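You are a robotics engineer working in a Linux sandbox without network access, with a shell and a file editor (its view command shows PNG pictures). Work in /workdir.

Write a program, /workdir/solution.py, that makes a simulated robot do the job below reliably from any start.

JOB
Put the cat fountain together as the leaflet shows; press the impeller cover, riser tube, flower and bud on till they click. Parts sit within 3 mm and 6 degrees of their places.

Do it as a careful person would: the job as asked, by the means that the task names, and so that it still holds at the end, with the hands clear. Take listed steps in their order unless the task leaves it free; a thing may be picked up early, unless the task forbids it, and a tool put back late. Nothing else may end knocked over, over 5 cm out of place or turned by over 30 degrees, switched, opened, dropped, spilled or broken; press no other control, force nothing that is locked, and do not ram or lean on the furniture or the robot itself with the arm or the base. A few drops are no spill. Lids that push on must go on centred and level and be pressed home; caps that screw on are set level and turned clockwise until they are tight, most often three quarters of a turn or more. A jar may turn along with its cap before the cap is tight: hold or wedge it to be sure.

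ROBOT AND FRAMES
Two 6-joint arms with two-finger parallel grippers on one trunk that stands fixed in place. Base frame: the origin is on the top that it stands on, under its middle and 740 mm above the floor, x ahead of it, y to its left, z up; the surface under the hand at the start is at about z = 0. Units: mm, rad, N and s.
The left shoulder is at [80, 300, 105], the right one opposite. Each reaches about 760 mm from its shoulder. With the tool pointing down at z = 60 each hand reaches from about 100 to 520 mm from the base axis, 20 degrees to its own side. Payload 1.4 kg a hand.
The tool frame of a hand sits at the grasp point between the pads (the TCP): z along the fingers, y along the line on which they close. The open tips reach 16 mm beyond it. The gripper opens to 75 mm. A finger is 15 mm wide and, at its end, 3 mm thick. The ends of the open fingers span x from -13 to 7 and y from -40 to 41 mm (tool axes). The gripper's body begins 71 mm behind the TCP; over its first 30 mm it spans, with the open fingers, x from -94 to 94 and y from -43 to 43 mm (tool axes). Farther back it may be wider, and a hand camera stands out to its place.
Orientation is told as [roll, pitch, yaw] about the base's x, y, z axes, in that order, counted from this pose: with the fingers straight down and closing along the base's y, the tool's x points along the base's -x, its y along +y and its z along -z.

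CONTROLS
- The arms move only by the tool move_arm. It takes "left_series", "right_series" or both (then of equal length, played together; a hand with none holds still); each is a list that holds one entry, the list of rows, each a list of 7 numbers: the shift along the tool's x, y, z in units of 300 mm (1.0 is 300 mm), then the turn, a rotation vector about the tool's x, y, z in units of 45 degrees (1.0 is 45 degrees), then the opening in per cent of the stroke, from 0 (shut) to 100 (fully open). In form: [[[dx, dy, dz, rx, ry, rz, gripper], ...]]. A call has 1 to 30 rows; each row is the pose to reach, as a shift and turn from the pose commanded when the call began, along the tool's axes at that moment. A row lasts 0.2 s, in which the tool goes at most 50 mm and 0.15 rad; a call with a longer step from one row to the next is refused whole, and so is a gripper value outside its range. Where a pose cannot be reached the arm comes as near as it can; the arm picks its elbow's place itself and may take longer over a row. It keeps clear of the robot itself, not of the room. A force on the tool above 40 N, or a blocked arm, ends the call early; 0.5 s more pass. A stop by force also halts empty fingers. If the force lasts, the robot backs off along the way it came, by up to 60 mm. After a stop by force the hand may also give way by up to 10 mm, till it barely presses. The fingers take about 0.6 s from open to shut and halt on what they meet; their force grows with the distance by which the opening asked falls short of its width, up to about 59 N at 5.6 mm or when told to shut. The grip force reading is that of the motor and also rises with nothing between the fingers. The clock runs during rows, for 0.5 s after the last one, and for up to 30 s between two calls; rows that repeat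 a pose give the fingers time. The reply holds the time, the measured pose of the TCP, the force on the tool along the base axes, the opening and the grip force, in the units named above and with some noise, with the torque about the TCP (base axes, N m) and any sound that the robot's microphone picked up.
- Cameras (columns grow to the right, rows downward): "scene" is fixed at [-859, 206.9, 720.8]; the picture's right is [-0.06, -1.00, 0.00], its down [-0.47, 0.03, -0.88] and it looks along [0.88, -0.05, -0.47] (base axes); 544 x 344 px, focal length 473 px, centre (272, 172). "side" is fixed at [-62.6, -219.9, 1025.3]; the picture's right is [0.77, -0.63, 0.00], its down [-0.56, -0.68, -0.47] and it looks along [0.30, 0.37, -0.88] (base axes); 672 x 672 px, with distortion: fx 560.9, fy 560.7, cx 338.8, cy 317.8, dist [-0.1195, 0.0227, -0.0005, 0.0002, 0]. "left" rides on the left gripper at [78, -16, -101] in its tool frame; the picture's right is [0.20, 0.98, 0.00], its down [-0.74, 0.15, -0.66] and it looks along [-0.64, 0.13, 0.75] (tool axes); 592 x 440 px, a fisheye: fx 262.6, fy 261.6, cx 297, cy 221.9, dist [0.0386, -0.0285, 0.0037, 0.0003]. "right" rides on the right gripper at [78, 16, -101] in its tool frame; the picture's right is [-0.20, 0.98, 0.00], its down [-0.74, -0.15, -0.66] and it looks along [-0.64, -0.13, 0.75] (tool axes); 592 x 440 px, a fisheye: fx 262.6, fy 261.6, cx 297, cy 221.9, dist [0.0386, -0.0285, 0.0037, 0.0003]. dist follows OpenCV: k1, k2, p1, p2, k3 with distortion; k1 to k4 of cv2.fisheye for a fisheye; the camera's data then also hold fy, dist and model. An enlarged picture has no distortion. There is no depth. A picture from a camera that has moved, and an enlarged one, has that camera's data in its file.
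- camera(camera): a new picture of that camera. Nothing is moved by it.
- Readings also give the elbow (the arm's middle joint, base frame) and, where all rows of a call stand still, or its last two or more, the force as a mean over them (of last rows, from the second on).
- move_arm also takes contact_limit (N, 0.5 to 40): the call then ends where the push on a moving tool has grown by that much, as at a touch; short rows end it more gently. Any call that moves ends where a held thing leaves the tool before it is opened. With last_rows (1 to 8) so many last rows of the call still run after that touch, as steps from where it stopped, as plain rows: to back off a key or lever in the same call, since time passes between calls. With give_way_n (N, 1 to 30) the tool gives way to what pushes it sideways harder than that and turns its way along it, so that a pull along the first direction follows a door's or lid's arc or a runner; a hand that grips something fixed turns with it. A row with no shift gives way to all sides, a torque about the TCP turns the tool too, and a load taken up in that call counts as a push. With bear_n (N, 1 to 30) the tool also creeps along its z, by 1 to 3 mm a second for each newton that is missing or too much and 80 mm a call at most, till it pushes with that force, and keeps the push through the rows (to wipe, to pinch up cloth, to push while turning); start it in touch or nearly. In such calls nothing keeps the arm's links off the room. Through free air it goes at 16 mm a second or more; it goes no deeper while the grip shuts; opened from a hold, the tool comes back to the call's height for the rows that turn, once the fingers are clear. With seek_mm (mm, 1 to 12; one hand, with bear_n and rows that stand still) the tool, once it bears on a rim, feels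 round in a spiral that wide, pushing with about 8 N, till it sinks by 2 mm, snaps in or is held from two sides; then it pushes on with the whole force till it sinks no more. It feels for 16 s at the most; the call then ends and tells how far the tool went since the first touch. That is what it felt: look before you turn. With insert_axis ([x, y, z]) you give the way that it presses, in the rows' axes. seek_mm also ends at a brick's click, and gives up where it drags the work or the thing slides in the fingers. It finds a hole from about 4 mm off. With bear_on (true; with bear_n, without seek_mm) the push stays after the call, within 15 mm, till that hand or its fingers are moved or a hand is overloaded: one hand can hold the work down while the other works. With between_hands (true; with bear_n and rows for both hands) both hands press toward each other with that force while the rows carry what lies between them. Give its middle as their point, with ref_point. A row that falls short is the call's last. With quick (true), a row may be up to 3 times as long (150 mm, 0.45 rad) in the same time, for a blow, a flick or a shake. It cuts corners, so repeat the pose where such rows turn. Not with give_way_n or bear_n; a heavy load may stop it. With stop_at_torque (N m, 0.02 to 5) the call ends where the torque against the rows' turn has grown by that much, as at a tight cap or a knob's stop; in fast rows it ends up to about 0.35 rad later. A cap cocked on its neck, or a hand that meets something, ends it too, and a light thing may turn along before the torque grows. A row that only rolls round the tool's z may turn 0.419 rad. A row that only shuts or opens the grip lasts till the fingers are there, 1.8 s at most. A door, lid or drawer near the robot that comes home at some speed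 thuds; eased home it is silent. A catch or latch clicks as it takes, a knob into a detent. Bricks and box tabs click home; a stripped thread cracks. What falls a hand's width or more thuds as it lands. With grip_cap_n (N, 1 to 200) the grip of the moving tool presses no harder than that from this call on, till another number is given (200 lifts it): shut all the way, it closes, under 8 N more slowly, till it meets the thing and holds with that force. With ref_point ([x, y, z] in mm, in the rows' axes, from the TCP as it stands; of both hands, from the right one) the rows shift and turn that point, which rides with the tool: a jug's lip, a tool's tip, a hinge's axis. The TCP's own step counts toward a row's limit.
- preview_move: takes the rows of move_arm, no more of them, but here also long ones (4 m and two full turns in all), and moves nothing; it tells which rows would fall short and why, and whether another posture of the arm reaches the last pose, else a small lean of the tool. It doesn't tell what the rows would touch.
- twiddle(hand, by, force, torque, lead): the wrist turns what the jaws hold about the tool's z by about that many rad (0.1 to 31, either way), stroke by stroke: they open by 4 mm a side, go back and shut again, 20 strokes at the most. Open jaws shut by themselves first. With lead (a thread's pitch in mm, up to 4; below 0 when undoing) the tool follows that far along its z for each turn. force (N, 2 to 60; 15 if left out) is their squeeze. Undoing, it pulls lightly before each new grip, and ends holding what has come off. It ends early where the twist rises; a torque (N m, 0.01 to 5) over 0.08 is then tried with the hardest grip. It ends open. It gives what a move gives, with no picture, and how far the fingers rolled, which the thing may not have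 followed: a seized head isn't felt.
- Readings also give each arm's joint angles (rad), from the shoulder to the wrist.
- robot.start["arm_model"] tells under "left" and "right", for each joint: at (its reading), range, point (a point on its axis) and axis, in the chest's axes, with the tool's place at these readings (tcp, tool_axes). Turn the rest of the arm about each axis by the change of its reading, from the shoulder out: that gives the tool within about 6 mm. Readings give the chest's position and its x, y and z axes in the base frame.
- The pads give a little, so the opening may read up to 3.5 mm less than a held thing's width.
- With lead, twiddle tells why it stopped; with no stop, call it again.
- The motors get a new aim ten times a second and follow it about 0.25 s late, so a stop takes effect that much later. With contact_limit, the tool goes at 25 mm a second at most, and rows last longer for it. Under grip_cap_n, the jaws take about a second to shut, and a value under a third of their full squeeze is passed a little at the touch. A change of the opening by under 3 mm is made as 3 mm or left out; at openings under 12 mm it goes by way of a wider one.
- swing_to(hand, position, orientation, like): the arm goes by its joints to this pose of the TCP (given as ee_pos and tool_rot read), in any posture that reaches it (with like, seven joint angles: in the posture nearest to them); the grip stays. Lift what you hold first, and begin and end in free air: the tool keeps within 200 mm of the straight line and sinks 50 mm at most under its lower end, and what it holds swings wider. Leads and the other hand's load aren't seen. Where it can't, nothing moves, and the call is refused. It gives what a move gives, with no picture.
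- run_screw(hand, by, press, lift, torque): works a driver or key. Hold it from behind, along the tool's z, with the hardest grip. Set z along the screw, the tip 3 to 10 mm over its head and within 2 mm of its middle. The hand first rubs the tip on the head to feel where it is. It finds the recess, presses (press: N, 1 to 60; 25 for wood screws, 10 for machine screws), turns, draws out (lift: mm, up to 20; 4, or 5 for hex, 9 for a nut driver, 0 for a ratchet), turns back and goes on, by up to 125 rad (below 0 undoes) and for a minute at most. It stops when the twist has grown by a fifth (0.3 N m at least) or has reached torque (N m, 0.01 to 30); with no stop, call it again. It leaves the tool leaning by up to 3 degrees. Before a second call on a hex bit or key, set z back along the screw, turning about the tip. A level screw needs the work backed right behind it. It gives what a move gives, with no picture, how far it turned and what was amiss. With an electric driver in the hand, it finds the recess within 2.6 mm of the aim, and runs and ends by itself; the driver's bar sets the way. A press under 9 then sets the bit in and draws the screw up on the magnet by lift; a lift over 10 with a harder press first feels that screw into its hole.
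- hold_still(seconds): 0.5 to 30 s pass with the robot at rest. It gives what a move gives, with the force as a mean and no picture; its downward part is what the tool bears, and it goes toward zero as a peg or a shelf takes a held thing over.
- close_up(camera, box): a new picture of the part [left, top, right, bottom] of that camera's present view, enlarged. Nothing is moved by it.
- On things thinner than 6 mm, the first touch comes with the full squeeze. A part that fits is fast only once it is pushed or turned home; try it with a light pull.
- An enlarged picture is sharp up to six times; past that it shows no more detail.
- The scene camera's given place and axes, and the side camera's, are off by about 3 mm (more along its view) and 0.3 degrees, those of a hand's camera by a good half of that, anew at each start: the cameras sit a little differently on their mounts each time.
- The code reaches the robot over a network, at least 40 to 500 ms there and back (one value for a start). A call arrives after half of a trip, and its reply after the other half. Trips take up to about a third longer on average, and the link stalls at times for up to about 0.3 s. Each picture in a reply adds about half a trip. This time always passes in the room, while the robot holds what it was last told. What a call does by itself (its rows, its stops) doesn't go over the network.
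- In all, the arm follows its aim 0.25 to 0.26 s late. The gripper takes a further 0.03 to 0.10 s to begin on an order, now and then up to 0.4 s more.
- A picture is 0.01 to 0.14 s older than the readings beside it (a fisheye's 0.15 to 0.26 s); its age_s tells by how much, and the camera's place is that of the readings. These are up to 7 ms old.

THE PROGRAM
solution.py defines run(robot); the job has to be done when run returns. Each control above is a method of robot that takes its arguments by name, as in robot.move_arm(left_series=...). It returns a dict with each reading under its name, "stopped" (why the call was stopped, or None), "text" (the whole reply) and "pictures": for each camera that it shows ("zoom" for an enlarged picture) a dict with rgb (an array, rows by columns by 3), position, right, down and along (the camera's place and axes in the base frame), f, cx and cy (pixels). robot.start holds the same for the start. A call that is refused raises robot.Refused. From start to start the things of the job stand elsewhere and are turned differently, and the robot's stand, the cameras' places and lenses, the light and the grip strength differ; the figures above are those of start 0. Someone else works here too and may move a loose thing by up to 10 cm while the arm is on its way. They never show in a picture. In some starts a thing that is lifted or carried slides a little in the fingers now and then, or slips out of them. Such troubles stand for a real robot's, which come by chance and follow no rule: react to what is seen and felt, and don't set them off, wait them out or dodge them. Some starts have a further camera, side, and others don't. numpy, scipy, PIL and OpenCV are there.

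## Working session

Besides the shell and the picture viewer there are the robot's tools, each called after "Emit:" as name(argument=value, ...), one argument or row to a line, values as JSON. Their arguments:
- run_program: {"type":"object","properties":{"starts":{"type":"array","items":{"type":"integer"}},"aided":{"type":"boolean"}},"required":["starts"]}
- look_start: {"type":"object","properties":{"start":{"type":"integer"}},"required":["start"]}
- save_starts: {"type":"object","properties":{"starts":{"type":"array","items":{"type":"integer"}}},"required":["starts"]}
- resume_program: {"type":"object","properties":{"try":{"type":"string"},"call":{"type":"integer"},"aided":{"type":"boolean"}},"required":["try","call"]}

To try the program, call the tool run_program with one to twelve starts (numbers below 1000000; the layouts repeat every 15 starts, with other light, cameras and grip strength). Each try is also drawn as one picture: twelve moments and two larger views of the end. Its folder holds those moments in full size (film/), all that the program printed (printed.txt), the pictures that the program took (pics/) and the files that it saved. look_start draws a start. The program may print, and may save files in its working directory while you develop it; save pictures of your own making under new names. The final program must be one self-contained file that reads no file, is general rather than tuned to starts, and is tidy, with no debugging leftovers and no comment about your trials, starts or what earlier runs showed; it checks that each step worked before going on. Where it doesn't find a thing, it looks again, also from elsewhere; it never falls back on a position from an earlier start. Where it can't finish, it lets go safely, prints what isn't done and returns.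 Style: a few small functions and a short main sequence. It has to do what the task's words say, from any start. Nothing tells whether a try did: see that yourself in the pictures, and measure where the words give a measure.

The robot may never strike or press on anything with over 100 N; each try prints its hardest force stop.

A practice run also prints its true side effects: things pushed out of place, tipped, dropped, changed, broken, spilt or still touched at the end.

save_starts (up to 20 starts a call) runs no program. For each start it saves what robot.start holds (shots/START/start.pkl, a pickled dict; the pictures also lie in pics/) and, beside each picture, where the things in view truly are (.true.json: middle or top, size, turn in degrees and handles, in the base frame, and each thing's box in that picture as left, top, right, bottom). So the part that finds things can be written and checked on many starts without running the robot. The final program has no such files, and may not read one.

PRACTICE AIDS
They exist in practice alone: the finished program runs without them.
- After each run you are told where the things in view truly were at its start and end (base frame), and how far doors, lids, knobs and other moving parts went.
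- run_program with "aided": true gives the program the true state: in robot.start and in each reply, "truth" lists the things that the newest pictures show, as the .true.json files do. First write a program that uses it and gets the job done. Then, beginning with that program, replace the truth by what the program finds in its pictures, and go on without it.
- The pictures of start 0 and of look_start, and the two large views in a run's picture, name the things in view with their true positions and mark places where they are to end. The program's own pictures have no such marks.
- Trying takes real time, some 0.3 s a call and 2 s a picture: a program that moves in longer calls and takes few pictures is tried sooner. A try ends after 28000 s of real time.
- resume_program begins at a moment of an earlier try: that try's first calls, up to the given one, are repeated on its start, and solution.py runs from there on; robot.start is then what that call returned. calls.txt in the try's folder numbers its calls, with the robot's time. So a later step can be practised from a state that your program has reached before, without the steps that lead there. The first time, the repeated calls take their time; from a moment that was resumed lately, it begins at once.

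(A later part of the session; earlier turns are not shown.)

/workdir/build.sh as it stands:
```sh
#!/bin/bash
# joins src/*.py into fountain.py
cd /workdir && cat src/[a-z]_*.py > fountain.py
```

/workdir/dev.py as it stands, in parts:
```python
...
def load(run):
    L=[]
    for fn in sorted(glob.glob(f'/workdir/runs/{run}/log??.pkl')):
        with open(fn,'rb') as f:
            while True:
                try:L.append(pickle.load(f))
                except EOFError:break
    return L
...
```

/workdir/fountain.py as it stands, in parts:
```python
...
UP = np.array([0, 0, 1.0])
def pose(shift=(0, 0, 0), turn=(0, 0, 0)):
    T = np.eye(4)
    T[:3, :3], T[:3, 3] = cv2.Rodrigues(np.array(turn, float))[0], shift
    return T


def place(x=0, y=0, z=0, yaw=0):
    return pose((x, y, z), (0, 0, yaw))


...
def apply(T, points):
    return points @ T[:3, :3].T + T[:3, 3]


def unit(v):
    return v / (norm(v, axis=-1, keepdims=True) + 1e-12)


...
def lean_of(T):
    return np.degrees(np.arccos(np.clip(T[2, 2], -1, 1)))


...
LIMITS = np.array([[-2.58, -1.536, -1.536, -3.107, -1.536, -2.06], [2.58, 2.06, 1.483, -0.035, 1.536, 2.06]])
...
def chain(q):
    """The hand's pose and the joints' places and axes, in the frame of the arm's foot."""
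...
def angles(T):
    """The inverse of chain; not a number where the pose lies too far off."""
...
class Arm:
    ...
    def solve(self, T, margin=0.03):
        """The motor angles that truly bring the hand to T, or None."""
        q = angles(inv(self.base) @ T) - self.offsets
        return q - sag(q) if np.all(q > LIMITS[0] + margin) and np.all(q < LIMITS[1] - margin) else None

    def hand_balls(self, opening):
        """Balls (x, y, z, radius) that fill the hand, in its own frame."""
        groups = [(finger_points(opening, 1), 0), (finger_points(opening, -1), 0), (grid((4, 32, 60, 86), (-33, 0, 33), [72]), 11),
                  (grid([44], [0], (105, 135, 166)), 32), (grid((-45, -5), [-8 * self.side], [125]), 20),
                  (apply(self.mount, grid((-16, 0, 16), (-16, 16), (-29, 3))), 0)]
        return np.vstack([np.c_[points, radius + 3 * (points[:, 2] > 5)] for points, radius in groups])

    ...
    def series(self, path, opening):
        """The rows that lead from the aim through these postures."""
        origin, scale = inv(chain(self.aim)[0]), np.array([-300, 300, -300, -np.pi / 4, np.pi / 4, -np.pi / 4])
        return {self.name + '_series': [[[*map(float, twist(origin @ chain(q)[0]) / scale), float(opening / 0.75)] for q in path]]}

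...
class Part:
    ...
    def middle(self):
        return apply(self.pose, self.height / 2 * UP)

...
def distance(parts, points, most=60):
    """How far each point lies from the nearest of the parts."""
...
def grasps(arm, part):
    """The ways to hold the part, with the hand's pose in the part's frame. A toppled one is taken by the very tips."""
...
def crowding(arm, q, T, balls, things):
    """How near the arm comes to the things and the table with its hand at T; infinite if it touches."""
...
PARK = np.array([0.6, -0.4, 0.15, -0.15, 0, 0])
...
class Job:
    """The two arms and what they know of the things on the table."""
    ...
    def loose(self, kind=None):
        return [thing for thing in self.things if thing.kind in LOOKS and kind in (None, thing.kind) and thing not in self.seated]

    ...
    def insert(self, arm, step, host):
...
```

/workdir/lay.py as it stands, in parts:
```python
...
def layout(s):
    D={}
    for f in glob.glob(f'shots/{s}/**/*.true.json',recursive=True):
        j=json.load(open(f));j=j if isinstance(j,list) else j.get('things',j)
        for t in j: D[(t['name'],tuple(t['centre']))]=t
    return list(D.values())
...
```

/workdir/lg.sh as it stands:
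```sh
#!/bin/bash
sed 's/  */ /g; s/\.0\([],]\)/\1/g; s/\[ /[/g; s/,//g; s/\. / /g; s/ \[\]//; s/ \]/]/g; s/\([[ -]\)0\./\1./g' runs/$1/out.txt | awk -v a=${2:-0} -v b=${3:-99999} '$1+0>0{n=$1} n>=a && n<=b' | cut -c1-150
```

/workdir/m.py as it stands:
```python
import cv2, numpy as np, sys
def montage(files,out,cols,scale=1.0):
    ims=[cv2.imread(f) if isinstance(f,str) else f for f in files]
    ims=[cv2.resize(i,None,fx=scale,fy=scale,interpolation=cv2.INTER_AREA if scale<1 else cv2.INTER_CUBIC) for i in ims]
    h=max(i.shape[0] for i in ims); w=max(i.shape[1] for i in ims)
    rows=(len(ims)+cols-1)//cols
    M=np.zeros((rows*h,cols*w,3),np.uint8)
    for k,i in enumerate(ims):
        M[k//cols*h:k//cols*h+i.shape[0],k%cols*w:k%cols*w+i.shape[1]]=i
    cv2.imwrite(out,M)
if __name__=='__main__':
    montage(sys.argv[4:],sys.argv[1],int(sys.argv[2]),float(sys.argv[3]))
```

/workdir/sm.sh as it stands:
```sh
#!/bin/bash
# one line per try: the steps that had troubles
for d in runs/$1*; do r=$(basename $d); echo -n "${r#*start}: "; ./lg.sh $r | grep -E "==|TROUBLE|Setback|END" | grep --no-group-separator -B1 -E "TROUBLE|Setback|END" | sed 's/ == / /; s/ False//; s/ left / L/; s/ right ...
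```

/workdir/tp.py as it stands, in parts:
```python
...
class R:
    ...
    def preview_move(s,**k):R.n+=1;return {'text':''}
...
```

Emit:
run_program(
  starts=[68,69,71,72,73,76,83,77,79,80,81,89],
  aided=true,
)

```text
start 68: the program crashed; ended at 92 s after 48 calls; force stops 0; side effects: none; picture: runs/038_start68/film.png
truly, at the start (base frame, mm): fountain basin middle [385.0, 182.0, 48.0], turned -139.0 degrees; fountain pump middle [612.0, 215.0, 22.0], turned -29.0 degrees; pump impeller middle [597.0, 145.0, 14.0], turned -48.0 degrees; sponge sleeve middle [757.0, 545.0, 12.0], turned -78.0 degrees; filter deck middle [475.0, 426.0, 11.0], turned -13.0 degrees; carbon filter middle [190.0, -246.0, 8.0], turned 149.0 degrees; carbon filter middle [19.0, -167.0, 8.0], turned -153.0 degrees; drinking dish middle [167.0, 64.0, 13.0], turned -140.0 degrees; impeller cover middle [488.0, 71.0, 11.0], turned 22.0 degrees; riser tube middle [280.0, -81.0, 53.0], turned -132.0 degrees; flower spout middle [617.0, 502.0, 15.0], turned 131.0 degrees; flower bud middle [538.0, 22.0, 9.0], turned 156.0 degrees; drying stand middle [302.0, -58.0, 12.0], turned -132.0 degrees; leaflet middle [745.0, 29.0, 133.0], turned -136.0 degrees
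truly, at the end (base frame, mm): fountain basin middle [385.0, 182.0, 48.0], turned -139.0 degrees; fountain pump middle [612.0, 215.0, 22.0], turned -29.0 degrees; pump impeller middle [597.0, 145.0, 14.0], turned -48.0 degrees; sponge sleeve middle [757.0, 545.0, 12.0], turned -78.0 degrees; filter deck middle [475.0, 426.0, 11.0], turned -13.0 degrees; carbon filter middle [190.0, -246.0, 8.0], turned 149.0 degrees; carbon filter middle [19.0, -167.0, 8.0], turned -153.0 degrees; drinking dish middle [167.0, 64.0, 13.0], turned -140.0 degrees; impeller cover middle [488.0, 71.0, 11.0], turned 22.0 degrees; riser tube middle [280.0, -81.0, 53.0], turned -132.0 degrees; flower spout middle [617.0, 502.0, 15.0], turned 131.0 degrees; flower bud middle [538.0, 22.0, 9.0], turned 156.0 degrees; drying stand middle [302.0, -58.0, 12.0], turned -132.0 degrees
Traceback (most recent call last):
  File "solution.py", line 14, in run
    if not (job.table is not None and attempt(robot,nxt) or any(attempt(robot,*afresh) for _ in range(tries))):break
                                                            ~~~^^^^^^^^^^^^^^^^^^^^^^^^^^^^^^^^^^^^^^^^^^^^^^
  File "solution.py", line 14, in <genexpr>
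    if not (job.table is not None and attempt(robot,nxt) or any(attempt(robot,*afresh) for _ in range(tries))):break
                                                                ~~~~~~~^^^^^^^^^^^^^^^
  File "/workdir/fountain.py", line 1466, in attempt
    action()
    ~~~~~~^^
  File "solution.py", line 8, in nxt
    def nxt():H.save(job);job.fit_next()
                          ~~~~~~~~~~~~^^
  File "/workdir/fountain.py", line 1412, in fit_next
    note('== drag', far.kind, way[0].name, lean_of(way[1]), way[4])
                                           ~~~~~~~^^^^^^^^
  File "/workdir/fountain.py", line 54, in lean_of
    return np.degrees(np.arccos(np.clip(T[2, 2], -1, 1)))
                                        ~^^^^^^
TypeError: list indices must be integers or slices, not tuple

start 69: the program ran to its end; ended at 1245 s after 896 calls; force stops 0; side effects: none; picture: runs/038_start69/film.png
truly, at the start (base frame, mm): fountain basin middle [333.0, 74.0, 48.0], turned -39.0 degrees; fountain pump middle [233.0, 213.0, 22.0], turned 61.0 degrees; pump impeller middle [399.0, -83.0, 14.0], turned 61.0 degrees; sponge sleeve middle [597.0, 260.0, 12.0], turned -38.0 degrees; filter deck middle [352.0, 360.0, 11.0], turned -6.0 degrees; carbon filter middle [195.0, -276.0, 8.0], turned 64.0 degrees; carbon filter middle [14.0, -165.0, 8.0], turned -19.0 degrees; drinking dish middle [154.0, -46.0, 13.0], turned -130.0 degrees; impeller cover middle [460.0, 118.0, 11.0], turned -38.0 degrees; riser tube middle [251.0, -143.0, 53.0], turned -127.0 degrees; flower spout middle [729.0, 285.0, 15.0], turned -34.0 degrees; flower bud middle [133.0, -343.0, 9.0], turned -118.0 degrees; drying stand middle [270.0, -117.0, 12.0], turned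 -127.0 degrees; leaflet middle [572.0, -107.0, 133.0], turned -133.0 degrees
truly, at the end (base frame, mm): fountain basin middle [333.0, 74.0, 48.0], turned -39.0 degrees; fountain pump middle [316.0, 87.0, 30.0], turned -39.0 degrees; pump impeller middle [304.0, 96.0, 41.0], turned 81.0 degrees; sponge sleeve middle [304.0, 96.0, 50.0], turned -103.0 degrees; filter deck middle [332.0, 74.0, 77.0], turned -38.0 degrees; carbon filter middle [374.0, 40.0, 78.0], turned 87.0 degrees; carbon filter middle [288.0, 107.0, 78.0], turned -61.0 degrees; drinking dish middle [332.0, 74.0, 103.0], turned -38.0 degrees; riser tube middle [332.0, 73.0, 85.0], turned -108.0 degrees; flower spout middle [332.0, 73.0, 135.0], turned -80.0 degrees; flower bud middle [133.0, -343.0, 9.0], turned -118.0 degrees; drying stand middle [271.0, -118.0, 12.0], turned -126.0 degrees

start 71: the program ran to its end; ended at 911 s after 601 calls; force stops 0; side effects: none; picture: runs/038_start71/film.png
truly, at the start (base frame, mm): fountain basin middle [272.0, 82.0, 48.0], turned 179.0 degrees; fountain pump middle [428.0, 240.0, 22.0], turned -107.0 degrees; pump impeller middle [487.0, -265.0, 14.0], turned -75.0 degrees; sponge sleeve middle [192.0, 523.0, 12.0], turned 99.0 degrees; filter deck middle [244.0, 308.0, 11.0], turned 28.0 degrees; carbon filter middle [487.0, 57.0, 8.0], turned 153.0 degrees; carbon filter middle [523.0, -128.0, 8.0], turned -50.0 degrees; drinking dish middle [259.0, -157.0, 13.0], turned -108.0 degrees; impeller cover middle [460.0, 367.0, 11.0], turned 124.0 degrees; riser tube middle [423.0, -133.0, 53.0], turned -91.0 degrees; flower spout middle [459.0, 490.0, 15.0], turned -113.0 degrees; flower bud middle [472.0, -334.0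, 9.0], turned -21.0 degrees; drying stand middle [424.0, -101.0, 12.0], turned -91.0 degrees; leaflet middle [631.0, 330.0, 133.0], turned -97.0 degrees
truly, at the end (base frame, mm): fountain basin middle [272.0, 82.0, 48.0], turned 179.0 degrees; fountain pump middle [293.0, 82.0, 30.0], turned 180.0 degrees; pump impeller middle [308.0, 82.0, 41.0], turned -1.0 degrees; sponge sleeve middle [309.0, 83.0, 50.0], turned 55.0 degrees; filter deck middle [272.0, 82.0, 77.0], turned -1.0 degrees; carbon filter middle [218.0, 84.0, 78.0], turned -148.0 degrees; carbon filter middle [326.0, 81.0, 78.0], turned -52.0 degrees; drinking dish middle [272.0, 82.0, 103.0], turned -1.0 degrees; impeller cover middle [308.0, 82.0, 49.0], turned 15.0 degrees; riser tube middle [272.0, 82.0, 85.0], turned -60.0 degrees; flower spout middle [272.0, 82.0, 135.0], turned 172.0 degrees; flower bud middle [272.0, 82.0, 151.0], turned 38.0 degrees; drying stand middle [425.0, -101.0, 12.0], turned -90.0 degrees; leaflet middle [631.0, 330.0, 133.0], turned -97.0 degrees

start 72: the program ran to its end; ended at 941 s after 673 calls; force stops 0; side effects: none; picture: runs/038_start72/film.png
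truly, at the start (base frame, mm): fountain basin middle [245.0, 77.0, 48.0], turned -82.0 degrees; fountain pump middle [402.0, 139.0, 22.0], turned -170.0 degrees; pump impeller middle [410.0, -300.0, 14.0], turned -119.0 degrees; sponge sleeve middle [500.0, 409.0, 12.0], turned -25.0 degrees; filter deck middle [228.0, 346.0, 11.0], turned -82.0 degrees; carbon filter middle [422.0, -440.0, 8.0], turned 4.0 degrees; carbon filter middle [505.0, -228.0, 8.0], turned 75.0 degrees; drinking dish middle [245.0, -156.0, 13.0], turned -101.0 degrees; impeller cover middle [458.0, 522.0, 11.0], turned 170.0 degrees; riser tube middle [384.0, -177.0, 53.0], turned -109.0 degrees; flower spout middle [432.0, 318.0, 15.0], turned -74.0 degrees; flower bud middle [138.0, -364.0, 9.0], turned -7.0 degrees; drying stand middle [395.0, -147.0, 12.0], turned -109.0 degrees; leaflet middle [600.0, 40.0, 133.0], turned -99.0 degrees
truly, at the end (base frame, mm): fountain basin middle [245.0, 77.0, 48.0], turned -82.0 degrees; fountain pump middle [241.0, 98.0, 30.0], turned -82.0 degrees; pump impeller middle [239.0, 113.0, 41.0], turned -112.0 degrees; sponge sleeve middle [239.0, 113.0, 50.0], turned -104.0 degrees; filter deck middle [244.0, 77.0, 77.0], turned -82.0 degrees; carbon filter middle [251.0, 22.0, 78.0], turned 131.0 degrees; carbon filter middle [236.0, 131.0, 78.0], turned -127.0 degrees; drinking dish middle [245.0, 77.0, 103.0], turned -82.0 degrees; impeller cover middle [239.0, 113.0, 49.0], turned -13.0 degrees; riser tube middle [244.0, 77.0, 85.0], turned -55.0 degrees; flower spout middle [244.0, 77.0, 135.0], turned -121.0 degrees; flower bud middle [244.0, 77.0, 151.0], turned -1.0 degrees; drying stand middle [395.0, -148.0, 12.0], turned -108.0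 degrees

start 73: the program ran to its end; ended at 887 s after 633 calls; force stops 0; side effects: none; picture: runs/038_start73/film.png
truly, at the start (base frame, mm): fountain basin middle [218.0, 212.0, 48.0], turned 179.0 degrees; fountain pump middle [375.0, 491.0, 22.0], turned 77.0 degrees; pump impeller middle [389.0, 328.0, 14.0], turned 160.0 degrees; sponge sleeve middle [391.0, 609.0, 12.0], turned 39.0 degrees; filter deck middle [189.0, 493.0, 11.0], turned 129.0 degrees; carbon filter middle [648.0, 14.0, 8.0], turned -148.0 degrees; carbon filter middle [600.0, -70.0, 8.0], turned -162.0 degrees; drinking dish middle [182.0, -1.0, 13.0], turned -85.0 degrees; impeller cover middle [419.0, 681.0, 11.0], turned -148.0 degrees; riser tube middle [369.0, 48.0, 53.0], turned -98.0 degrees; flower spout middle [287.0, 698.0, 15.0], turned 23.0 degrees; flower bud middle [425.0, -92.0, 9.0], turned -74.0 degrees; leaflet middle [608.0, 352.0, 133.0], turned -85.0 degrees; drying stand middle [374.0, 80.0, 12.0], turned -98.0 degrees
truly, at the end (base frame, mm): fountain basin middle [218.0, 212.0, 48.0], turned 179.0 degrees; fountain pump middle [238.0, 213.0, 30.0], turned 179.0 degrees; pump impeller middle [253.0, 213.0, 41.0], turned 71.0 degrees; sponge sleeve middle [253.0, 213.0, 50.0], turned -12.0 degrees; filter deck middle [218.0, 212.0, 77.0], turned -3.0 degrees; carbon filter middle [648.0, 14.0, 8.0], turned -148.0 degrees; carbon filter middle [163.0, 215.0, 78.0], turned -120.0 degrees; drinking dish middle [182.0, -1.0, 13.0], turned -85.0 degrees; impeller cover middle [253.0, 212.0, 49.0], turned 173.0 degrees; riser tube middle [217.0, 213.0, 85.0], turned -144.0 degrees; flower spout middle [287.0, 698.0, 15.0], turned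 23.0 degrees; flower bud middle [425.0, -92.0, 9.0], turned -74.0 degrees; leaflet middle [608.0, 352.0, 133.0], turned -85.0 degrees; drying stand middle [375.0, 78.0, 12.0], turned -97.0 degrees

start 76: the program ran to its end; ended at 1052 s after 744 calls; force stops 0; side effects: none; picture: runs/038_start76/film.png
truly, at the start (base frame, mm): fountain basin middle [314.0, 285.0, 48.0], turned 146.0 degrees; fountain pump middle [552.0, 226.0, 22.0], turned 173.0 degrees; pump impeller middle [87.0, -39.0, 14.0], turned -170.0 degrees; sponge sleeve middle [565.0, 337.0, 12.0], turned -45.0 degrees; filter deck middle [582.0, 535.0, 11.0], turned -145.0 degrees; carbon filter middle [323.0, -210.0, 8.0], turned 81.0 degrees; carbon filter middle [169.0, -203.0, 8.0], turned 122.0 degrees; drinking dish middle [194.0, 95.0, 13.0], turned -146.0 degrees; impeller cover middle [672.0, 436.0, 11.0], turned 4.0 degrees; riser tube middle [347.0, 36.0, 53.0], turned -137.0 degrees; flower spout middle [667.0, 331.0, 15.0], turned 114.0 degrees; flower bud middle [46.0, -127.0, 9.0], turned -147.0 degrees; drying stand middle [370.0, 58.0, 12.0], turned -137.0 degrees; leaflet middle [616.0, 40.0, 133.0], turned -132.0 degrees
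truly, at the end (base frame, mm): fountain basin middle [314.0, 285.0, 48.0], turned 146.0 degrees; pump impeller middle [343.0, 264.0, 41.0], turned -137.0 degrees; sponge sleeve middle [343.0, 264.0, 50.0], turned -67.0 degrees; filter deck middle [314.0, 284.0, 77.0], turned 146.0 degrees; carbon filter middle [268.0, 314.0, 78.0], turned -177.0 degrees; carbon filter middle [357.0, 254.0, 78.0], turned 149.0 degrees; drinking dish middle [313.0, 284.0, 103.0], turned -34.0 degrees; impeller cover middle [343.0, 264.0, 49.0], turned -35.0 degrees; riser tube middle [313.0, 284.0, 85.0], turned -36.0 degrees; flower spout middle [313.0, 284.0, 135.0], turned 77.0 degrees; flower bud middle [313.0, 284.0, 151.0], turned 89.0 degrees; drying stand middle [371.0, 58.0, 12.0], turned -136.0 degrees

start 83: the program crashed; ended at 84 s after 48 calls; force stops 0; side effects: none; picture: runs/038_start83/film.png
truly, at the start (base frame, mm): fountain basin middle [385.0, 182.0, 48.0], turned -139.0 degrees; fountain pump middle [612.0, 215.0, 22.0], turned -29.0 degrees; pump impeller middle [597.0, 145.0, 14.0], turned -48.0 degrees; sponge sleeve middle [757.0, 545.0, 12.0], turned -78.0 degrees; filter deck middle [475.0, 426.0, 11.0], turned -13.0 degrees; carbon filter middle [190.0, -246.0, 8.0], turned 149.0 degrees; carbon filter middle [19.0, -167.0, 8.0], turned -153.0 degrees; drinking dish middle [167.0, 64.0, 13.0], turned -140.0 degrees; impeller cover middle [488.0, 71.0, 11.0], turned 22.0 degrees; riser tube middle [280.0, -81.0, 53.0], turned -132.0 degrees; flower spout middle [617.0, 502.0, 15.0], turned 131.0 degrees; flower bud middle [538.0, 22.0, 9.0], turned 156.0 degrees; drying stand middle [302.0, -58.0, 12.0], turned -132.0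 degrees; leaflet middle [745.0, 29.0, 133.0], turned -136.0 degrees
truly, at the end (base frame, mm): fountain basin middle [385.0, 182.0, 48.0], turned -139.0 degrees; fountain pump middle [612.0, 215.0, 22.0], turned -29.0 degrees; pump impeller middle [597.0, 145.0, 14.0], turned -48.0 degrees; sponge sleeve middle [757.0, 545.0, 12.0], turned -78.0 degrees; filter deck middle [475.0, 426.0, 11.0], turned -13.0 degrees; carbon filter middle [190.0, -246.0, 8.0], turned 149.0 degrees; carbon filter middle [19.0, -167.0, 8.0], turned -153.0 degrees; drinking dish middle [167.0, 64.0, 13.0], turned -140.0 degrees; impeller cover middle [488.0, 71.0, 11.0], turned 22.0 degrees; riser tube middle [280.0, -81.0, 53.0], turned -132.0 degrees; flower spout middle [617.0, 502.0, 15.0], turned 131.0 degrees; flower bud middle [538.0, 22.0, 9.0], turned 156.0 degrees; drying stand middle [302.0, -58.0, 12.0], turned -132.0 degrees
Traceback (most recent call last):
  File "solution.py", line 14, in run
    if not (job.table is not None and attempt(robot,nxt) or any(attempt(robot,*afresh) for _ in range(tries))):break
                                                            ~~~^^^^^^^^^^^^^^^^^^^^^^^^^^^^^^^^^^^^^^^^^^^^^^
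  File "solution.py", line 14, in <genexpr>
    if not (job.table is not None and attempt(robot,nxt) or any(attempt(robot,*afresh) for _ in range(tries))):break
                                                                ~~~~~~~^^^^^^^^^^^^^^^
  File "/workdir/fountain.py", line 1466, in attempt
    action()
    ~~~~~~^^
  File "solution.py", line 8, in nxt
    def nxt():H.save(job);job.fit_next()
                          ~~~~~~~~~~~~^^
  File "/workdir/fountain.py", line 1412, in fit_next
    note('== drag', far.kind, way[0].name, lean_of(way[1]), way[4])
                                           ~~~~~~~^^^^^^^^
  File "/workdir/fountain.py", line 54, in lean_of
    return np.degrees(np.arccos(np.clip(T[2, 2], -1, 1)))
                                        ~^^^^^^
TypeError: list indices must be integers or slices, not tuple

start 77: the program ran to its end; ended at 901 s after 656 calls; force stops 0; side effects: none; picture: runs/038_start77/film.png
truly, at the start (base frame, mm): fountain basin middle [306.0, 280.0, 48.0], turned 172.0 degrees; fountain pump middle [395.0, 437.0, 22.0], turned -47.0 degrees; pump impeller middle [578.0, -160.0, 14.0], turned 124.0 degrees; sponge sleeve middle [200.0, 621.0, 12.0], turned -177.0 degrees; filter deck middle [246.0, 467.0, 11.0], turned -180.0 degrees; carbon filter middle [295.0, -135.0, 8.0], turned 170.0 degrees; carbon filter middle [330.0, -239.0, 8.0], turned 143.0 degrees; drinking dish middle [208.0, 28.0, 13.0], turned -68.0 degrees; impeller cover middle [316.0, 573.0, 11.0], turned -91.0 degrees; riser tube middle [494.0, 13.0, 53.0], turned -58.0 degrees; flower spout middle [412.0, 748.0, 15.0], turned 9.0 degrees; flower bud middle [500.0, -91.0, 9.0], turned 78.0 degrees; leaflet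 middle [601.0, 358.0, 133.0], turned -87.0 degrees; drying stand middle [477.0, 40.0, 12.0], turned -58.0 degrees
truly, at the end (base frame, mm): fountain basin middle [306.0, 280.0, 48.0], turned 172.0 degrees; fountain pump middle [326.0, 277.0, 30.0], turned 172.0 degrees; sponge sleeve middle [340.0, 274.0, 50.0], turned 103.0 degrees; filter deck middle [305.0, 281.0, 77.0], turned 172.0 degrees; carbon filter middle [358.0, 272.0, 78.0], turned -138.0 degrees; carbon filter middle [250.0, 288.0, 78.0], turned -151.0 degrees; drinking dish middle [305.0, 280.0, 103.0], turned -8.0 degrees; impeller cover middle [341.0, 275.0, 49.0], turned -148.0 degrees; riser tube middle [305.0, 280.0, 85.0], turned -35.0 degrees; flower spout middle [305.0, 280.0, 135.0], turned -46.0 degrees; flower bud middle [305.0, 280.0, 151.0], turned 145.0 degrees; leaflet middle [601.0, 358.0, 133.0], turned -87.0 degrees

start 79: the program ran to its end; ended at 1576 s after 995 calls; force stops 0; side effects: none; picture: runs/038_start79/film.png
truly, at the start (base frame, mm): fountain basin middle [315.0, 275.0, 48.0], turned -29.0 degrees; fountain pump middle [485.0, 234.0, 22.0], turned -90.0 degrees; pump impeller middle [217.0, -167.0, 14.0], turned 62.0 degrees; sponge sleeve middle [505.0, 670.0, 12.0], turned 23.0 degrees; filter deck middle [203.0, 564.0, 11.0], turned 6.0 degrees; carbon filter middle [509.0, -58.0, 8.0], turned -160.0 degrees; carbon filter middle [484.0, -167.0, 8.0], turned -48.0 degrees; drinking dish middle [292.0, -6.0, 13.0], turned -88.0 degrees; impeller cover middle [406.0, 541.0, 11.0], turned -145.0 degrees; riser tube middle [462.0, 70.0, 53.0], turned -95.0 degrees; flower spout middle [407.0, 646.0, 15.0], turned -112.0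 degrees; flower bud middle [268.0, -247.0, 9.0], turned -172.0 degrees; drying stand middle [465.0, 102.0, 12.0], turned -95.0 degrees; leaflet middle [687.0, 346.0, 133.0], turned -96.0 degrees
truly, at the end (base frame, mm): fountain basin middle [315.0, 275.0, 48.0], turned -29.0 degrees; fountain pump middle [296.0, 285.0, 30.0], turned -29.0 degrees; pump impeller middle [283.0, 293.0, 41.0], turned -11.0 degrees; sponge sleeve middle [282.0, 292.0, 50.0], turned -101.0 degrees; filter deck middle [314.0, 274.0, 77.0], turned -29.0 degrees; carbon filter middle [266.0, 300.0, 78.0], turned -54.0 degrees; carbon filter middle [361.0, 249.0, 78.0], turned -18.0 degrees; drinking dish middle [315.0, 275.0, 103.0], turned -30.0 degrees; riser tube middle [314.0, 275.0, 85.0], turned -81.0 degrees; flower spout middle [314.0, 275.0, 135.0], turned -128.0 degrees; flower bud middle [314.0, 275.0, 151.0], turned -54.0 degrees

start 80: the program ran to its end; ended at 926 s after 744 calls; force stops 0; side effects: none; picture: runs/038_start80/film.png
truly, at the start (base frame, mm): fountain basin middle [214.0, 209.0, 48.0], turned -98.0 degrees; fountain pump middle [460.0, 369.0, 22.0], turned 25.0 degrees; pump impeller middle [382.0, 245.0, 14.0], turned 31.0 degrees; sponge sleeve middle [403.0, 685.0, 12.0], turned 78.0 degrees; filter deck middle [308.0, 443.0, 11.0], turned -97.0 degrees; carbon filter middle [408.0, -161.0, 8.0], turned -43.0 degrees; carbon filter middle [360.0, -275.0, 8.0], turned -1.0 degrees; drinking dish middle [164.0, -12.0, 13.0], turned -10.0 degrees; impeller cover middle [413.0, 297.0, 11.0], turned -152.0 degrees; riser tube middle [416.0, 3.0, 53.0], turned -75.0 degrees; flower spout middle [298.0, 592.0, 15.0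], turned -20.0 degrees; flower bud middle [334.0, -159.0, 9.0], turned 126.0 degrees; leaflet middle [628.0, 274.0, 133.0], turned -93.0 degrees; drying stand middle [408.0, 34.0, 12.0], turned -75.0 degrees
truly, at the end (base frame, mm): fountain basin middle [214.0, 209.0, 48.0], turned -98.0 degrees; fountain pump middle [217.0, 230.0, 30.0], turned -98.0 degrees; pump impeller middle [219.0, 245.0, 41.0], turned -41.0 degrees; sponge sleeve middle [219.0, 245.0, 50.0], turned 117.0 degrees; filter deck middle [214.0, 209.0, 77.0], turned -98.0 degrees; carbon filter middle [206.0, 155.0, 78.0], turned 8.0 degrees; carbon filter middle [220.0, 263.0, 78.0], turned 23.0 degrees; drinking dish middle [213.0, 209.0, 103.0], turned 82.0 degrees; impeller cover middle [219.0, 245.0, 49.0], turned 93.0 degrees; riser tube middle [214.0, 209.0, 85.0], turned -67.0 degrees; flower spout middle [214.0, 209.0, 135.0], turned -120.0 degrees; flower bud middle [214.0, 209.0, 151.0], turned 166.0 degrees; leaflet middle [628.0, 274.0, 133.0], turned -93.0 degrees

start 81: the program ran to its end; ended at 1027 s after 554 calls; force stops 0; side effects: none; picture: runs/038_start81/film.png
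truly, at the start (base frame, mm): fountain basin middle [298.0, 79.0, 48.0], turned -118.0 degrees; fountain pump middle [479.0, 201.0, 22.0], turned 126.0 degrees; pump impeller middle [476.0, 35.0, 14.0], turned -68.0 degrees; sponge sleeve middle [436.0, 378.0, 12.0], turned 93.0 degrees; filter deck middle [280.0, 313.0, 11.0], turned 9.0 degrees; carbon filter middle [278.0, -413.0, 8.0], turned 22.0 degrees; carbon filter middle [517.0, -301.0, 8.0], turned -13.0 degrees; drinking dish middle [319.0, -167.0, 13.0], turned -86.0 degrees; impeller cover middle [464.0, 297.0, 11.0], turned -162.0 degrees; riser tube middle [483.0, -175.0, 53.0], turned -90.0 degrees; flower spout middle [333.0, 524.0, 15.0], turned -92.0 degrees; flower bud middle [246.0, -307.0, 9.0], turned 97.0 degrees; drying stand middle [483.0, -143.0, 12.0], turned -90.0 degrees; leaflet middle [675.0, 41.0, 133.0], turned -100.0 degrees
truly, at the end (base frame, mm): fountain basin middle [298.0, 79.0, 48.0], turned -118.0 degrees; fountain pump middle [308.0, 97.0, 30.0], turned -118.0 degrees; pump impeller middle [314.0, 111.0, 41.0], turned 91.0 degrees; sponge sleeve middle [315.0, 110.0, 50.0], turned -39.0 degrees; filter deck middle [298.0, 78.0, 77.0], turned -118.0 degrees; carbon filter middle [323.0, 125.0, 78.0], turned 111.0 degrees; carbon filter middle [271.0, 31.0, 78.0], turned 93.0 degrees; drinking dish middle [298.0, 79.0, 103.0], turned -117.0 degrees; riser tube middle [298.0, 78.0, 85.0], turned -45.0 degrees; flower spout middle [298.0, 78.0, 135.0], turned -171.0 degrees; flower bud middle [298.0, 78.0, 151.0], turned -156.0 degrees; drying stand middle [484.0, -143.0, 12.0], turned -89.0 degrees

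start 89: the program crashed; ended at 82 s after 48 calls; force stops 0; side effects: none; picture: runs/038_start89/film.png
truly, at the start (base frame, mm): fountain basin middle [423.0, 232.0, 48.0], turned 47.0 degrees; fountain pump middle [608.0, 254.0, 22.0], turned 52.0 degrees; pump impeller middle [419.0, -102.0, 14.0], turned 82.0 degrees; sponge sleeve middle [727.0, 289.0, 12.0], turned -167.0 degrees; filter deck middle [477.0, 519.0, 11.0], turned -171.0 degrees; carbon filter middle [155.0, -137.0, 8.0], turned -175.0 degrees; carbon filter middle [397.0, -247.0, 8.0], turned -1.0 degrees; drinking dish middle [244.0, 56.0, 13.0], turned -120.0 degrees; impeller cover middle [497.0, 95.0, 11.0], turned 87.0 degrees; riser tube middle [337.0, -78.0, 53.0], turned -123.0 degrees; flower spout middle [749.0, 479.0, 15.0], turned 50.0 degrees; flower bud middle [108.0, 122.0, 9.0], turned -136.0 degrees; drying stand middle [355.0, -51.0, 12.0], turned -123.0 degrees; leaflet middle [689.0, 3.0, 133.0], turned -132.0 degrees
truly, at the end (base frame, mm): fountain basin middle [423.0, 232.0, 48.0], turned 47.0 degrees; fountain pump middle [608.0, 254.0, 22.0], turned 52.0 degrees; pump impeller middle [419.0, -102.0, 14.0], turned 82.0 degrees; sponge sleeve middle [727.0, 289.0, 12.0], turned -167.0 degrees; filter deck middle [477.0, 519.0, 11.0], turned -171.0 degrees; carbon filter middle [155.0, -137.0, 8.0], turned -175.0 degrees; carbon filter middle [397.0, -247.0, 8.0], turned -1.0 degrees; drinking dish middle [244.0, 56.0, 13.0], turned -120.0 degrees; impeller cover middle [497.0, 95.0, 11.0], turned 87.0 degrees; riser tube middle [337.0, -78.0, 53.0], turned -123.0 degrees; flower spout middle [749.0, 479.0, 15.0], turned 50.0 degrees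; flower bud middle [108.0, 122.0, 9.0], turned -136.0 degrees; drying stand middle [355.0, -51.0, 12.0], turned -123.0 degrees
Traceback (most recent call last):
  File "solution.py", line 14, in run
    if not (job.table is not None and attempt(robot,nxt) or any(attempt(robot,*afresh) for _ in range(tries))):break
                                                            ~~~^^^^^^^^^^^^^^^^^^^^^^^^^^^^^^^^^^^^^^^^^^^^^^
  File "solution.py", line 14, in <genexpr>
    if not (job.table is not None and attempt(robot,nxt) or any(attempt(robot,*afresh) for _ in range(tries))):break
                                                                ~~~~~~~^^^^^^^^^^^^^^^
  File "/workdir/fountain.py", line 1466, in attempt
    action()
    ~~~~~~^^
  File "solution.py", line 8, in nxt
    def nxt():H.save(job);job.fit_next()
                          ~~~~~~~~~~~~^^
  File "/workdir/fountain.py", line 1412, in fit_next
    note('== drag', far.kind, way[0].name, lean_of(way[1]), way[4])
                                           ~~~~~~~^^^^^^^^
  File "/workdir/fountain.py", line 54, in lean_of
    return np.degrees(np.arccos(np.clip(T[2, 2], -1, 1)))
                                        ~^^^^^^
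TypeError: list indices must be integers or slices, not tuple
```

```bash
cd /workdir && sed -i "s/lean_of(way\[1\]), way\[4\])/lean_of(way[1][0][0]), way[2])/" src/g_act.py && ./build.sh && ./sm.sh 038; ./lg.sh 038_start69 700 | grep -v found | tail -30; ./lg.sh 038_start73 480 | tail -12
```

```text
68: 
69: 713 flower L18;!! no hand reaches bud;!! no hand reaches bud;!! no hand reaches bud;!! no hand reaches bud;END 10;
71: 122 cover L12;!! cover is not where it was;564 bud R24;END 11;
72: 633 bud R30;END 11;
73: 451 filter L6;!! no hand reaches filter;!! no hand reaches filter;!! no hand reaches filter;!! no hand reaches filter;END 7;
76: 703 bud L20;END 11;
77: 618 bud L12;END 11;
79: 618 dish L6;!! dish does not go into its place;958 bud L12;END 11;
80: 697 bud L24;END 11;
81: 514 bud R24;END 11;
83: 
89: 
707 held [-1.7 1.2 -.7 -.3 1.9 -0]
709 sink [1.6 .7 1.7] [-.1 1.4 4.3] 
710 sink [4.1 -.6 1.5] [-.4 1.3 5.9] 
713 == flower left 18.0 False
717 fit flower .78 moved [.9 .4 1.5 -.1 .1 -3.3] err [-.6 2.3 1] true [367 249 15] 0
719 fit flower .72 moved [.1 .2 .4 -0 -.1 0] err [-.4 2.4 1.4] true [367 249 15] 0
722 at [-.5 .4 .7]
723 gripped 10.4
728 fit flower .7 moved [-.6 1.4 -0 0 .1 -.4] err [.8 1.7 1.3] true [327 61 172] 1
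728 fit flower .7 moved [-.6 1.4 -0 0 .1 -.4] err [.8 1.7 1.3] true [327 61 172] 1
728 held [-0 1.5 0 -.1 .1 -.4]
729 fit basin .72 moved [1.9 2.5 -.1 .2 .1 -0] err [.4 1.9 19.4] true [333 74 48] 0
730 fit tube .87 moved [-.2 -.6 -.7 -0 .1 -0] err [.9 1.8 .7] true [332 74 85] 0
734 fit flower .75 moved [.2 .1 -.2 -0 -0 -.2] err [1.3 2.3 1.4] true [332 72 150] 0
734 fit flower .75 moved [.2 .1 -.2 -0 -.1 -.2] err [1.3 2.3 1.4] true [332 72 150] 0
734 held [.1 0 -.3 -.1 -0 -.1]
737 dip [0 0 .] 0 [.2 .1 -.2] .31 [-3.4 1.6 2.4]
738 dip [0 0 .] 5 [.2 .1 -.3] .38 [-4.5 2.1 1.7]
739 dip [0 0 .] 9 [.1 -.3 -5.3] 1.34 [-1.6 1.7 0]
740 sink [-.1 -.3 2.1] [6.1 -4.9 5.4] 
741 sink [-.8 -.1 1.9] [5.6 -3.7 6.1] 
742 press 14 [.5 .2 .3 .2 0 -.1] [-3.9 1.9 9.8] 
743 press 21 [-.9 -.3 -1 0 -.9 -0] [1.3 -.6 20.2] True
746 fit flower .7 moved [.2 -.2 .9 -.1 -0 -.6] err [.9 2.5 1.2] true [332 73 135] 0
747 off [.2 -.2 .9 -.1 -.1 -.7]
Setback: no hand reaches the bud
Setback: no hand reaches the bud
Setback: no hand reaches the bud
Setback: no hand reaches the bud
END 10
482 dip [0 0 .] 0 [-.8 .8 -3.6] 1.5 [-1.6 1.1 -.4]
483 sink [-.1 .5 .6] [2.8 -1 10.6] 
484 sink [-.4 .2 .5] [1.7 .1 11.9] 
487 fit filter .74 moved [-.2 .6 -.5 -.1 -.4 -.1] err [1 -1.9 -1.1] true [163 215 78] 0
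488 off [-.2 .6 -.5 .3 .1 -.2]
Setback: no hand reaches the filter
Setback: no hand reaches the filter
Setback: no hand reaches the filter
Setback: no hand reaches the filter
END 7
```

```bash
cd /workdir && ls runs/038_start69/ck* runs/038_start73/ck* | tr '\n' ' '; cat > nb.py <<'EOF'
import dev,re,harness as H,pickle
from fountain import *
H.S['r']=None
L=dev.load('038_start69')
import glob
job,_,_,st=H.U(open('runs/038_start69/ck747.pkl','rb')).load();a=job.arms[1]
print(np.degrees(a.offsets),a.base[:3,3],job.loose('bud')[0].middle())
for k in range(747,790):
    n,kw,r=L[k]
    if n=='preview_move':
        v=np.array(kw['right_series'][0][-1][:6])*[-300,300,-300,-np.pi/4,np.pi/4,-np.pi/4];T=chain(a.aim)[0]@pose(v[:3],v[3:]);print(k,angles(T),T[:3,3],r['text'][28:260])
    else:print(k,n);break
p=job.loose('bud')[0]
for g in grasps(a,p):
    o=[]
    for k in range(24):
        hand=p.pose@place(yaw=2*np.pi*k/24)@g.pose;q=a.solve(hand,.045)
        if q is not None:
            B=a.hand_balls(41);o.append((round(q[5],1),round((distance([t for t in job.things if t is not p],apply(hand,B[:,:3]))-B[:,3]).min()),crowding(a,q,hand,B,job.things)<np.inf))
    print(round(lean_of(g.pose)),np.sign(g.pose[0,2]),[(float(x),y,bool(z)) for x,y,z in o])
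EOF
python nb.py
```

```text
runs/038_start69/ck048.pkl runs/038_start69/ck107.pkl runs/038_start69/ck152.pkl runs/038_start69/ck201.pkl runs/038_start69/ck260.pkl runs/038_start69/ck307.pkl runs/038_start69/ck352.pkl runs/038_start69/ck426.pkl runs/038_start69/ck634.pkl runs/038_start69/ck689.pkl runs/038_start69/ck747.pkl runs/038_start69/ck751.pkl runs/038_start69/ck796.pkl runs/038_start69/ck800.pkl runs/038_start69/ck844.pkl runs/038_start69/ck848.pkl runs/038_start69/ck892.pkl runs/038_start73/ck048.pkl runs/038_start73/ck113.pkl runs/038_start73/ck153.pkl runs/038_start73/ck210.pkl runs/038_start73/ck253.pkl runs/038_start73/ck317.pkl runs/038_start73/ck407.pkl runs/038_start73/ck488.pkl runs/038_start73/ck491.pkl runs/038_start73/ck536.pkl runs/038_start73/ck539.pkl runs/038_start73/ck583.pkl runs/038_start73/ck586.pkl runs/038_start73/ck630.pkl [-0.1   0.65  0.08 -0.94  1.03 -1.76] [  59.4  -304.55    1.81] [ 133.24 -345.8     8.91]
747 move_arm
0 0.0 [(0.4, -39, False), (0.5, -22, False), (0.7, -12, False), (0.9, -17, False), (1.1, -17, False), (1.3, -20, False), (1.6, -30, False), (1.8, -43, False), (-1.9, -40, False), (-1.6, -27, False), (-1.3, -19, False), (-1.1, -17, False), (-0.9, -16, False), (-0.7, -10, False), (-0.5, -9, False), (-0.3, -20, False), (-0.2, -35, False), (0.0, -44, False), (0.2, -44, False)]
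6 -1.0 [(0.4, -34, False), (0.6, -23, False), (0.8, -18, False), (1.1, -19, False), (1.3, -17, False), (1.5, -21, False), (1.8, -30, False), (-1.8, -27, False), (-1.5, -19, False), (-1.3, -17, False), (-1.0, -20, False), (-0.8, -17, False), (-0.6, -11, False), (-0.4, -26, False), (-0.2, -34, False), (0.0, -41, False), (0.2, -42, False)]
12 -1.0 [(0.5, -40, False), (0.7, -21, False), (1.0, -23, False), (1.2, -19, False), (1.5, -17, False), (1.8, -21, False), (-1.8, -19, False), (-1.5, -17, False), (-1.2, -21, False), (-1.0, -23, False), (-0.7, -17, False), (-0.5, -29, False), (-0.2, -41, False), (0.0, -41, False), (0.2, -41, False)]
18 -1.0 [(0.6, -39, False), (0.9, -27, False), (1.2, -26, False), (1.4, -19, False), (1.7, -17, False), (2.0, -21, False), (-2.0, -19, False), (-1.7, -17, False), (-1.4, -21, False), (-1.2, -28, False), (-0.9, -25, False), (-0.6, -29, False), (-0.3, -49, False), (-0.0, -49, False), (0.3, -49, False)]
24 -1.0 [(0.7, -38, False), (1.1, -34, False), (1.4, -27, False), (1.7, -19, False), (1.9, -17, False), (-1.9, -17, False), (-1.7, -21, False), (-1.4, -30, False), (-1.1, -33, False), (-0.7, -26, False), (-0.4, -48, False), (-0.0, -58, False), (0.4, -57, False)]
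32 -1.0 [(1.0, -40, False), (1.4, -39, False), (1.7, -27, False), (2.0, -19, False), (-2.0, -21, False), (-1.7, -30, False), (-1.5, -41, False), (-1.1, -34, False), (-0.6, -49, False), (-0.0, -55, False), (0.5, -50, False)]
40 -1.0 [(1.6, -47, False), (1.9, -40, False), (-1.9, -45, False), (-1.7, -43, False), (-1.3, -50, False), (1.2, -59, False)]
46 -1.0 []
50 -1.0 []
53 -1.0 []
10 1.0 [(0.3, -30, False), (0.4, -26, False), (0.6, -10, False), (0.7, -12, False), (0.9, -17, False), (1.0, -21, False), (1.2, -30, False), (1.4, -44, False), (1.6, -61, False), (2.0, -61, False), (-1.6, -57, False), (-1.4, -40, False), (-1.2, -27, False), (-1.0, -19, False), (-0.9, -16, False), (-0.7, -10, False), (-0.6, -1, False), (-0.4, 0, False), (-0.3, -16, False), (-0.1, -29, False), (0.0, -29, False), (0.2, -30, False)]
20 1.0 [(0.2, -19, False), (0.4, -19, False), (0.5, -14, False), (0.6, -6, False), (0.7, -15, False), (0.8, -21, False), (0.9, -30, False), (1.0, -44, False), (1.0, -58, False), (-1.0, -57, False), (-1.0, -40, False), (-0.9, -27, False), (-0.8, -19, False), (-0.7, -13, False), (-0.6, -5, False), (-0.4, 2, True), (-0.3, 3, True), (-0.2, -10, False), (-0.1, -17, False), (0.0, -18, False), (0.1, -19, False)]
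30 1.0 [(0.2, -9, False), (0.3, -12, False), (0.4, -12, False), (0.5, -6, False), (0.6, -12, False), (0.6, -21, False), (0.7, -30, False), (0.7, -45, False), (0.7, -58, False), (0.5, -68, False), (-0.6, -55, False), (-0.7, -40, False), (-0.7, -27, False), (-0.6, -18, False), (-0.5, -11, False), (-0.4, -7, False), (-0.4, -2, False), (-0.3, 9, True), (-0.2, 3, True), (-0.1, -1, False), (0.0, -3, False), (0.1, -3, False)]
40 1.0 [(0.2, 13, False), (0.2, 6, False), (0.3, -1, False), (0.4, -4, False), (0.5, -7, False), (0.5, -19, False), (0.5, -30, False), (0.5, -45, False), (0.5, -50, False), (0.3, -61, False), (-0.5, -40, False), (-0.5, -27, False), (-0.5, -17, False), (-0.4, -12, False), (-0.4, -12, False), (-0.3, -2, False), (-0.2, 8, False), (-0.1, 10, False), (-0.1, 12, False), (0.0, 15, False), (0.1, 19, False)]
```

```bash
cd /workdir && sed -i 's/range(747,790)/range(748,790)/' nb.py && python nb.py | head -6; python - <<'EOF'
import lay,numpy as np
for s in range(15):
    for t in lay.layout(s):
        c=t['centre'];r=min(np.hypot(c[0]-60,abs(c[1])-300),999)
        if r<150 or np.hypot(*c[:2])<140:print(s,t['name'],c,round(r),round(np.hypot(*c[:2])))
EOF
ls shots/9/pics; python m.py v/a.png 2 1.5 shots/9/pics/000_scene.png shots/9/pics/000_side.png; ls runs/038_start69/film | head -20
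```

```text
[-0.1   0.65  0.08 -0.94  1.03 -1.76] [  59.4  -304.55    1.81] [ 133.24 -345.8     8.91]
748 [-1.09 -0.2   1.   -0.48  0.13 -0.43] [ 66.64 -41.99  18.04]  row 5 (row 5: the arm would meet the robot's body; short by 70.0 mm and 0.244 rad; no clear posture reaches the last pose from here)
749 [-0.94 -0.15  0.96 -0.48  0.09 -0.32] [ 67.42 -42.75  18.35]  row 5 (row 5: the arm would meet the robot's body; short by 65.0 mm and 0.227 rad; no clear posture reaches the last pose from here)
750 [-0.99  0.06  0.89 -0.44  0.13 -0.26] [ 67.79 -43.86  18.61]  row 5 (row 5: the arm would meet the robot's body; short by 64.0 mm and 0.262 rad; no clear posture reaches the last pose from here)
751 [-0.83  0.09  0.85 -0.42  0.08 -0.17] [ 69.02 -44.38  18.93]  row 5 (row 5: the arm would meet the robot's body; short by 44.0 mm and 0.175 rad; no clear posture reaches the last pose from here)
752 move_arm
1 pump impeller [87.0, -39.0, 14.0] 262 95
1 carbon filter [169.0, -203.0, 8.0] 146 264
1 flower bud [46.0, -127.0, 9.0] 174 135
3 impeller cover [176.0, 279.0, 11.0] 118 330
8 carbon filter [190.0, -246.0, 8.0] 141 311
8 carbon filter [19.0, -167.0, 8.0] 139 168
9 carbon filter [195.0, -276.0, 8.0] 137 338
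9 carbon filter [14.0, -165.0, 8.0] 143 166
9 flower bud [133.0, -343.0, 9.0] 85 368
10 flower bud [48.0, -75.0, 9.0] 225 89
12 flower bud [138.0, -364.0, 9.0] 101 389
000_left.json
000_left.png
000_left.true.json
000_right.json
000_right.png
000_right.true.json
000_scene.json
000_scene.png
000_scene.true.json
000_side.json
000_side.png
000_side.true.json
00_0s.png
01_43s.png
02_85s.png
03_148s.png
04_218s.png
05_304s.png
06_382s.png
07_527s.png
08_736s.png
09_910s.png
10_1065s.png
11_1245s.png
```

View /workdir/runs/038_start69/film.png

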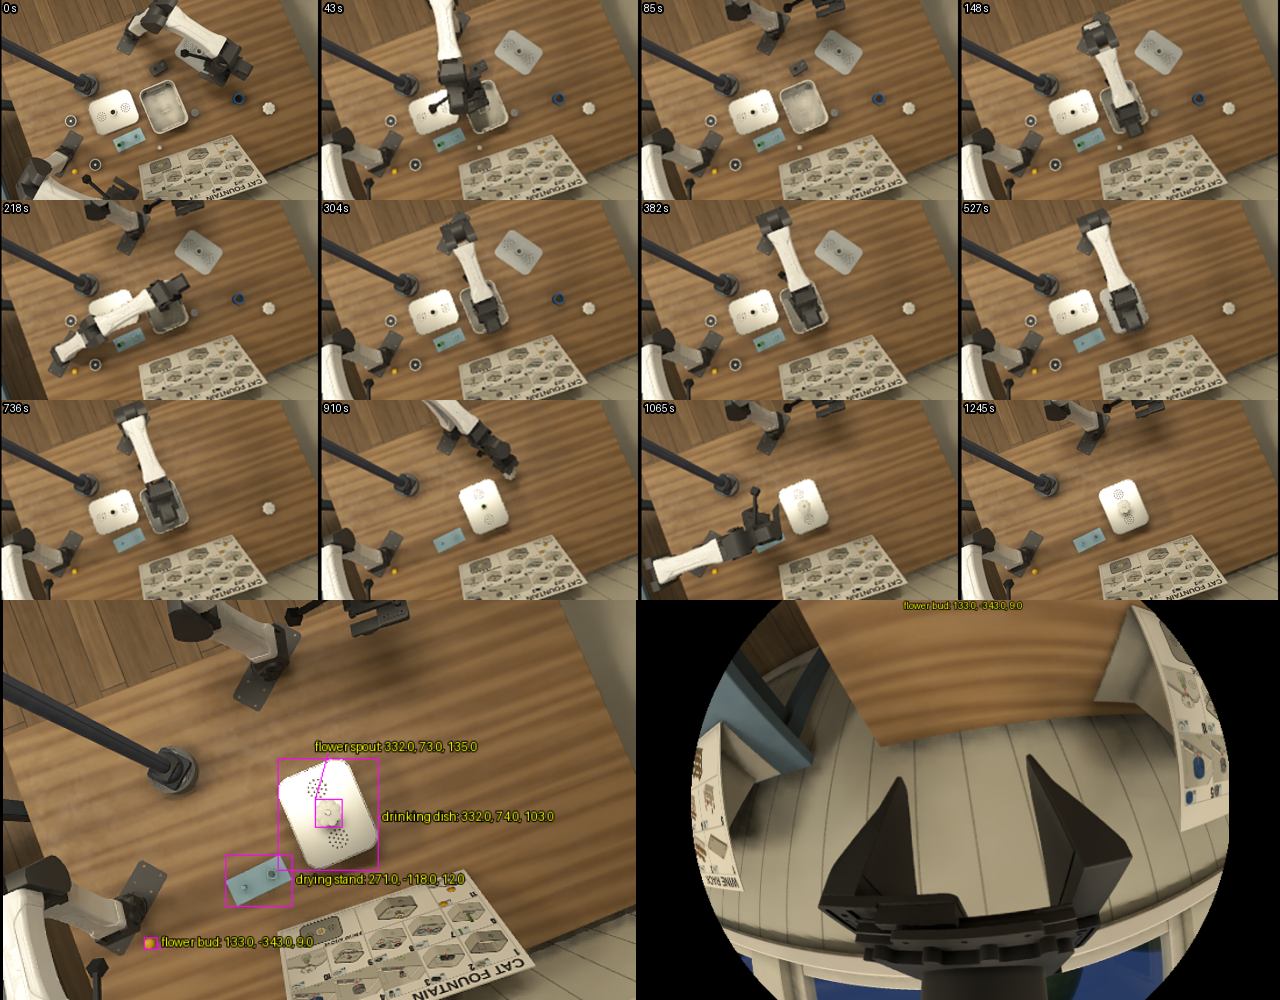

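```bash
cd /workdir && cat > solution.py <<'EOF'
import sys,pickle
sys.path.insert(0,'/workdir')
from fountain import *
def run(robot):
    out=[];job=Job(robot);rng=np.random.default_rng(int(robot.start['left_ee_pos'][0]*10))
    for a,N in zip(job.arms[::-1],(400,120)):
        n=0;v=np.array([133,-343,0])-a.foot[:3,3];sw=np.arctan2(v[1],v[0])
        while n<N:
            if a.side<0:h,t,r,back=rng.uniform(-1.3,1.3),rng.uniform(-65,-10),rng.uniform(-1.6,1.6)*(n%2),rng.uniform(0,16)
            else:h,t,r,back=rng.uniform(-1.2,0),rng.uniform(30,65),rng.uniform(-1.6,1.6)*(n%2),rng.uniform(0,10)
            T=pose(v+7*UP)@place(yaw=sw+h)@place(x=-back*np.sign(t))@pose(turn=(0,-np.radians(t),0))@place(z=16,yaw=r)
            q=angles(T);op=rng.choice([0,30,41])
            if not(np.all(q>LIMITS[0]+.04) and np.all(q<LIMITS[1]-.04)):continue
            n+=1
            path=[*np.linspace(a.aim,[q[0],*PARK[1:]],5)[1:],angles(place(*(unit(v)[:2]*-70*a.side),60)@T),q]
            if not np.isfinite(path).all():path.pop(-2)
            try:s=robot.preview_move(**a.series(path,op))['text']
            except robot.Refused as e:s='REF '+str(e)
            out.append((a.name,q,(h,t,r,back,op),s))
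        pickle.dump(out,open('pv.pkl','wb'))
EOF
```

```text
(no output)
```

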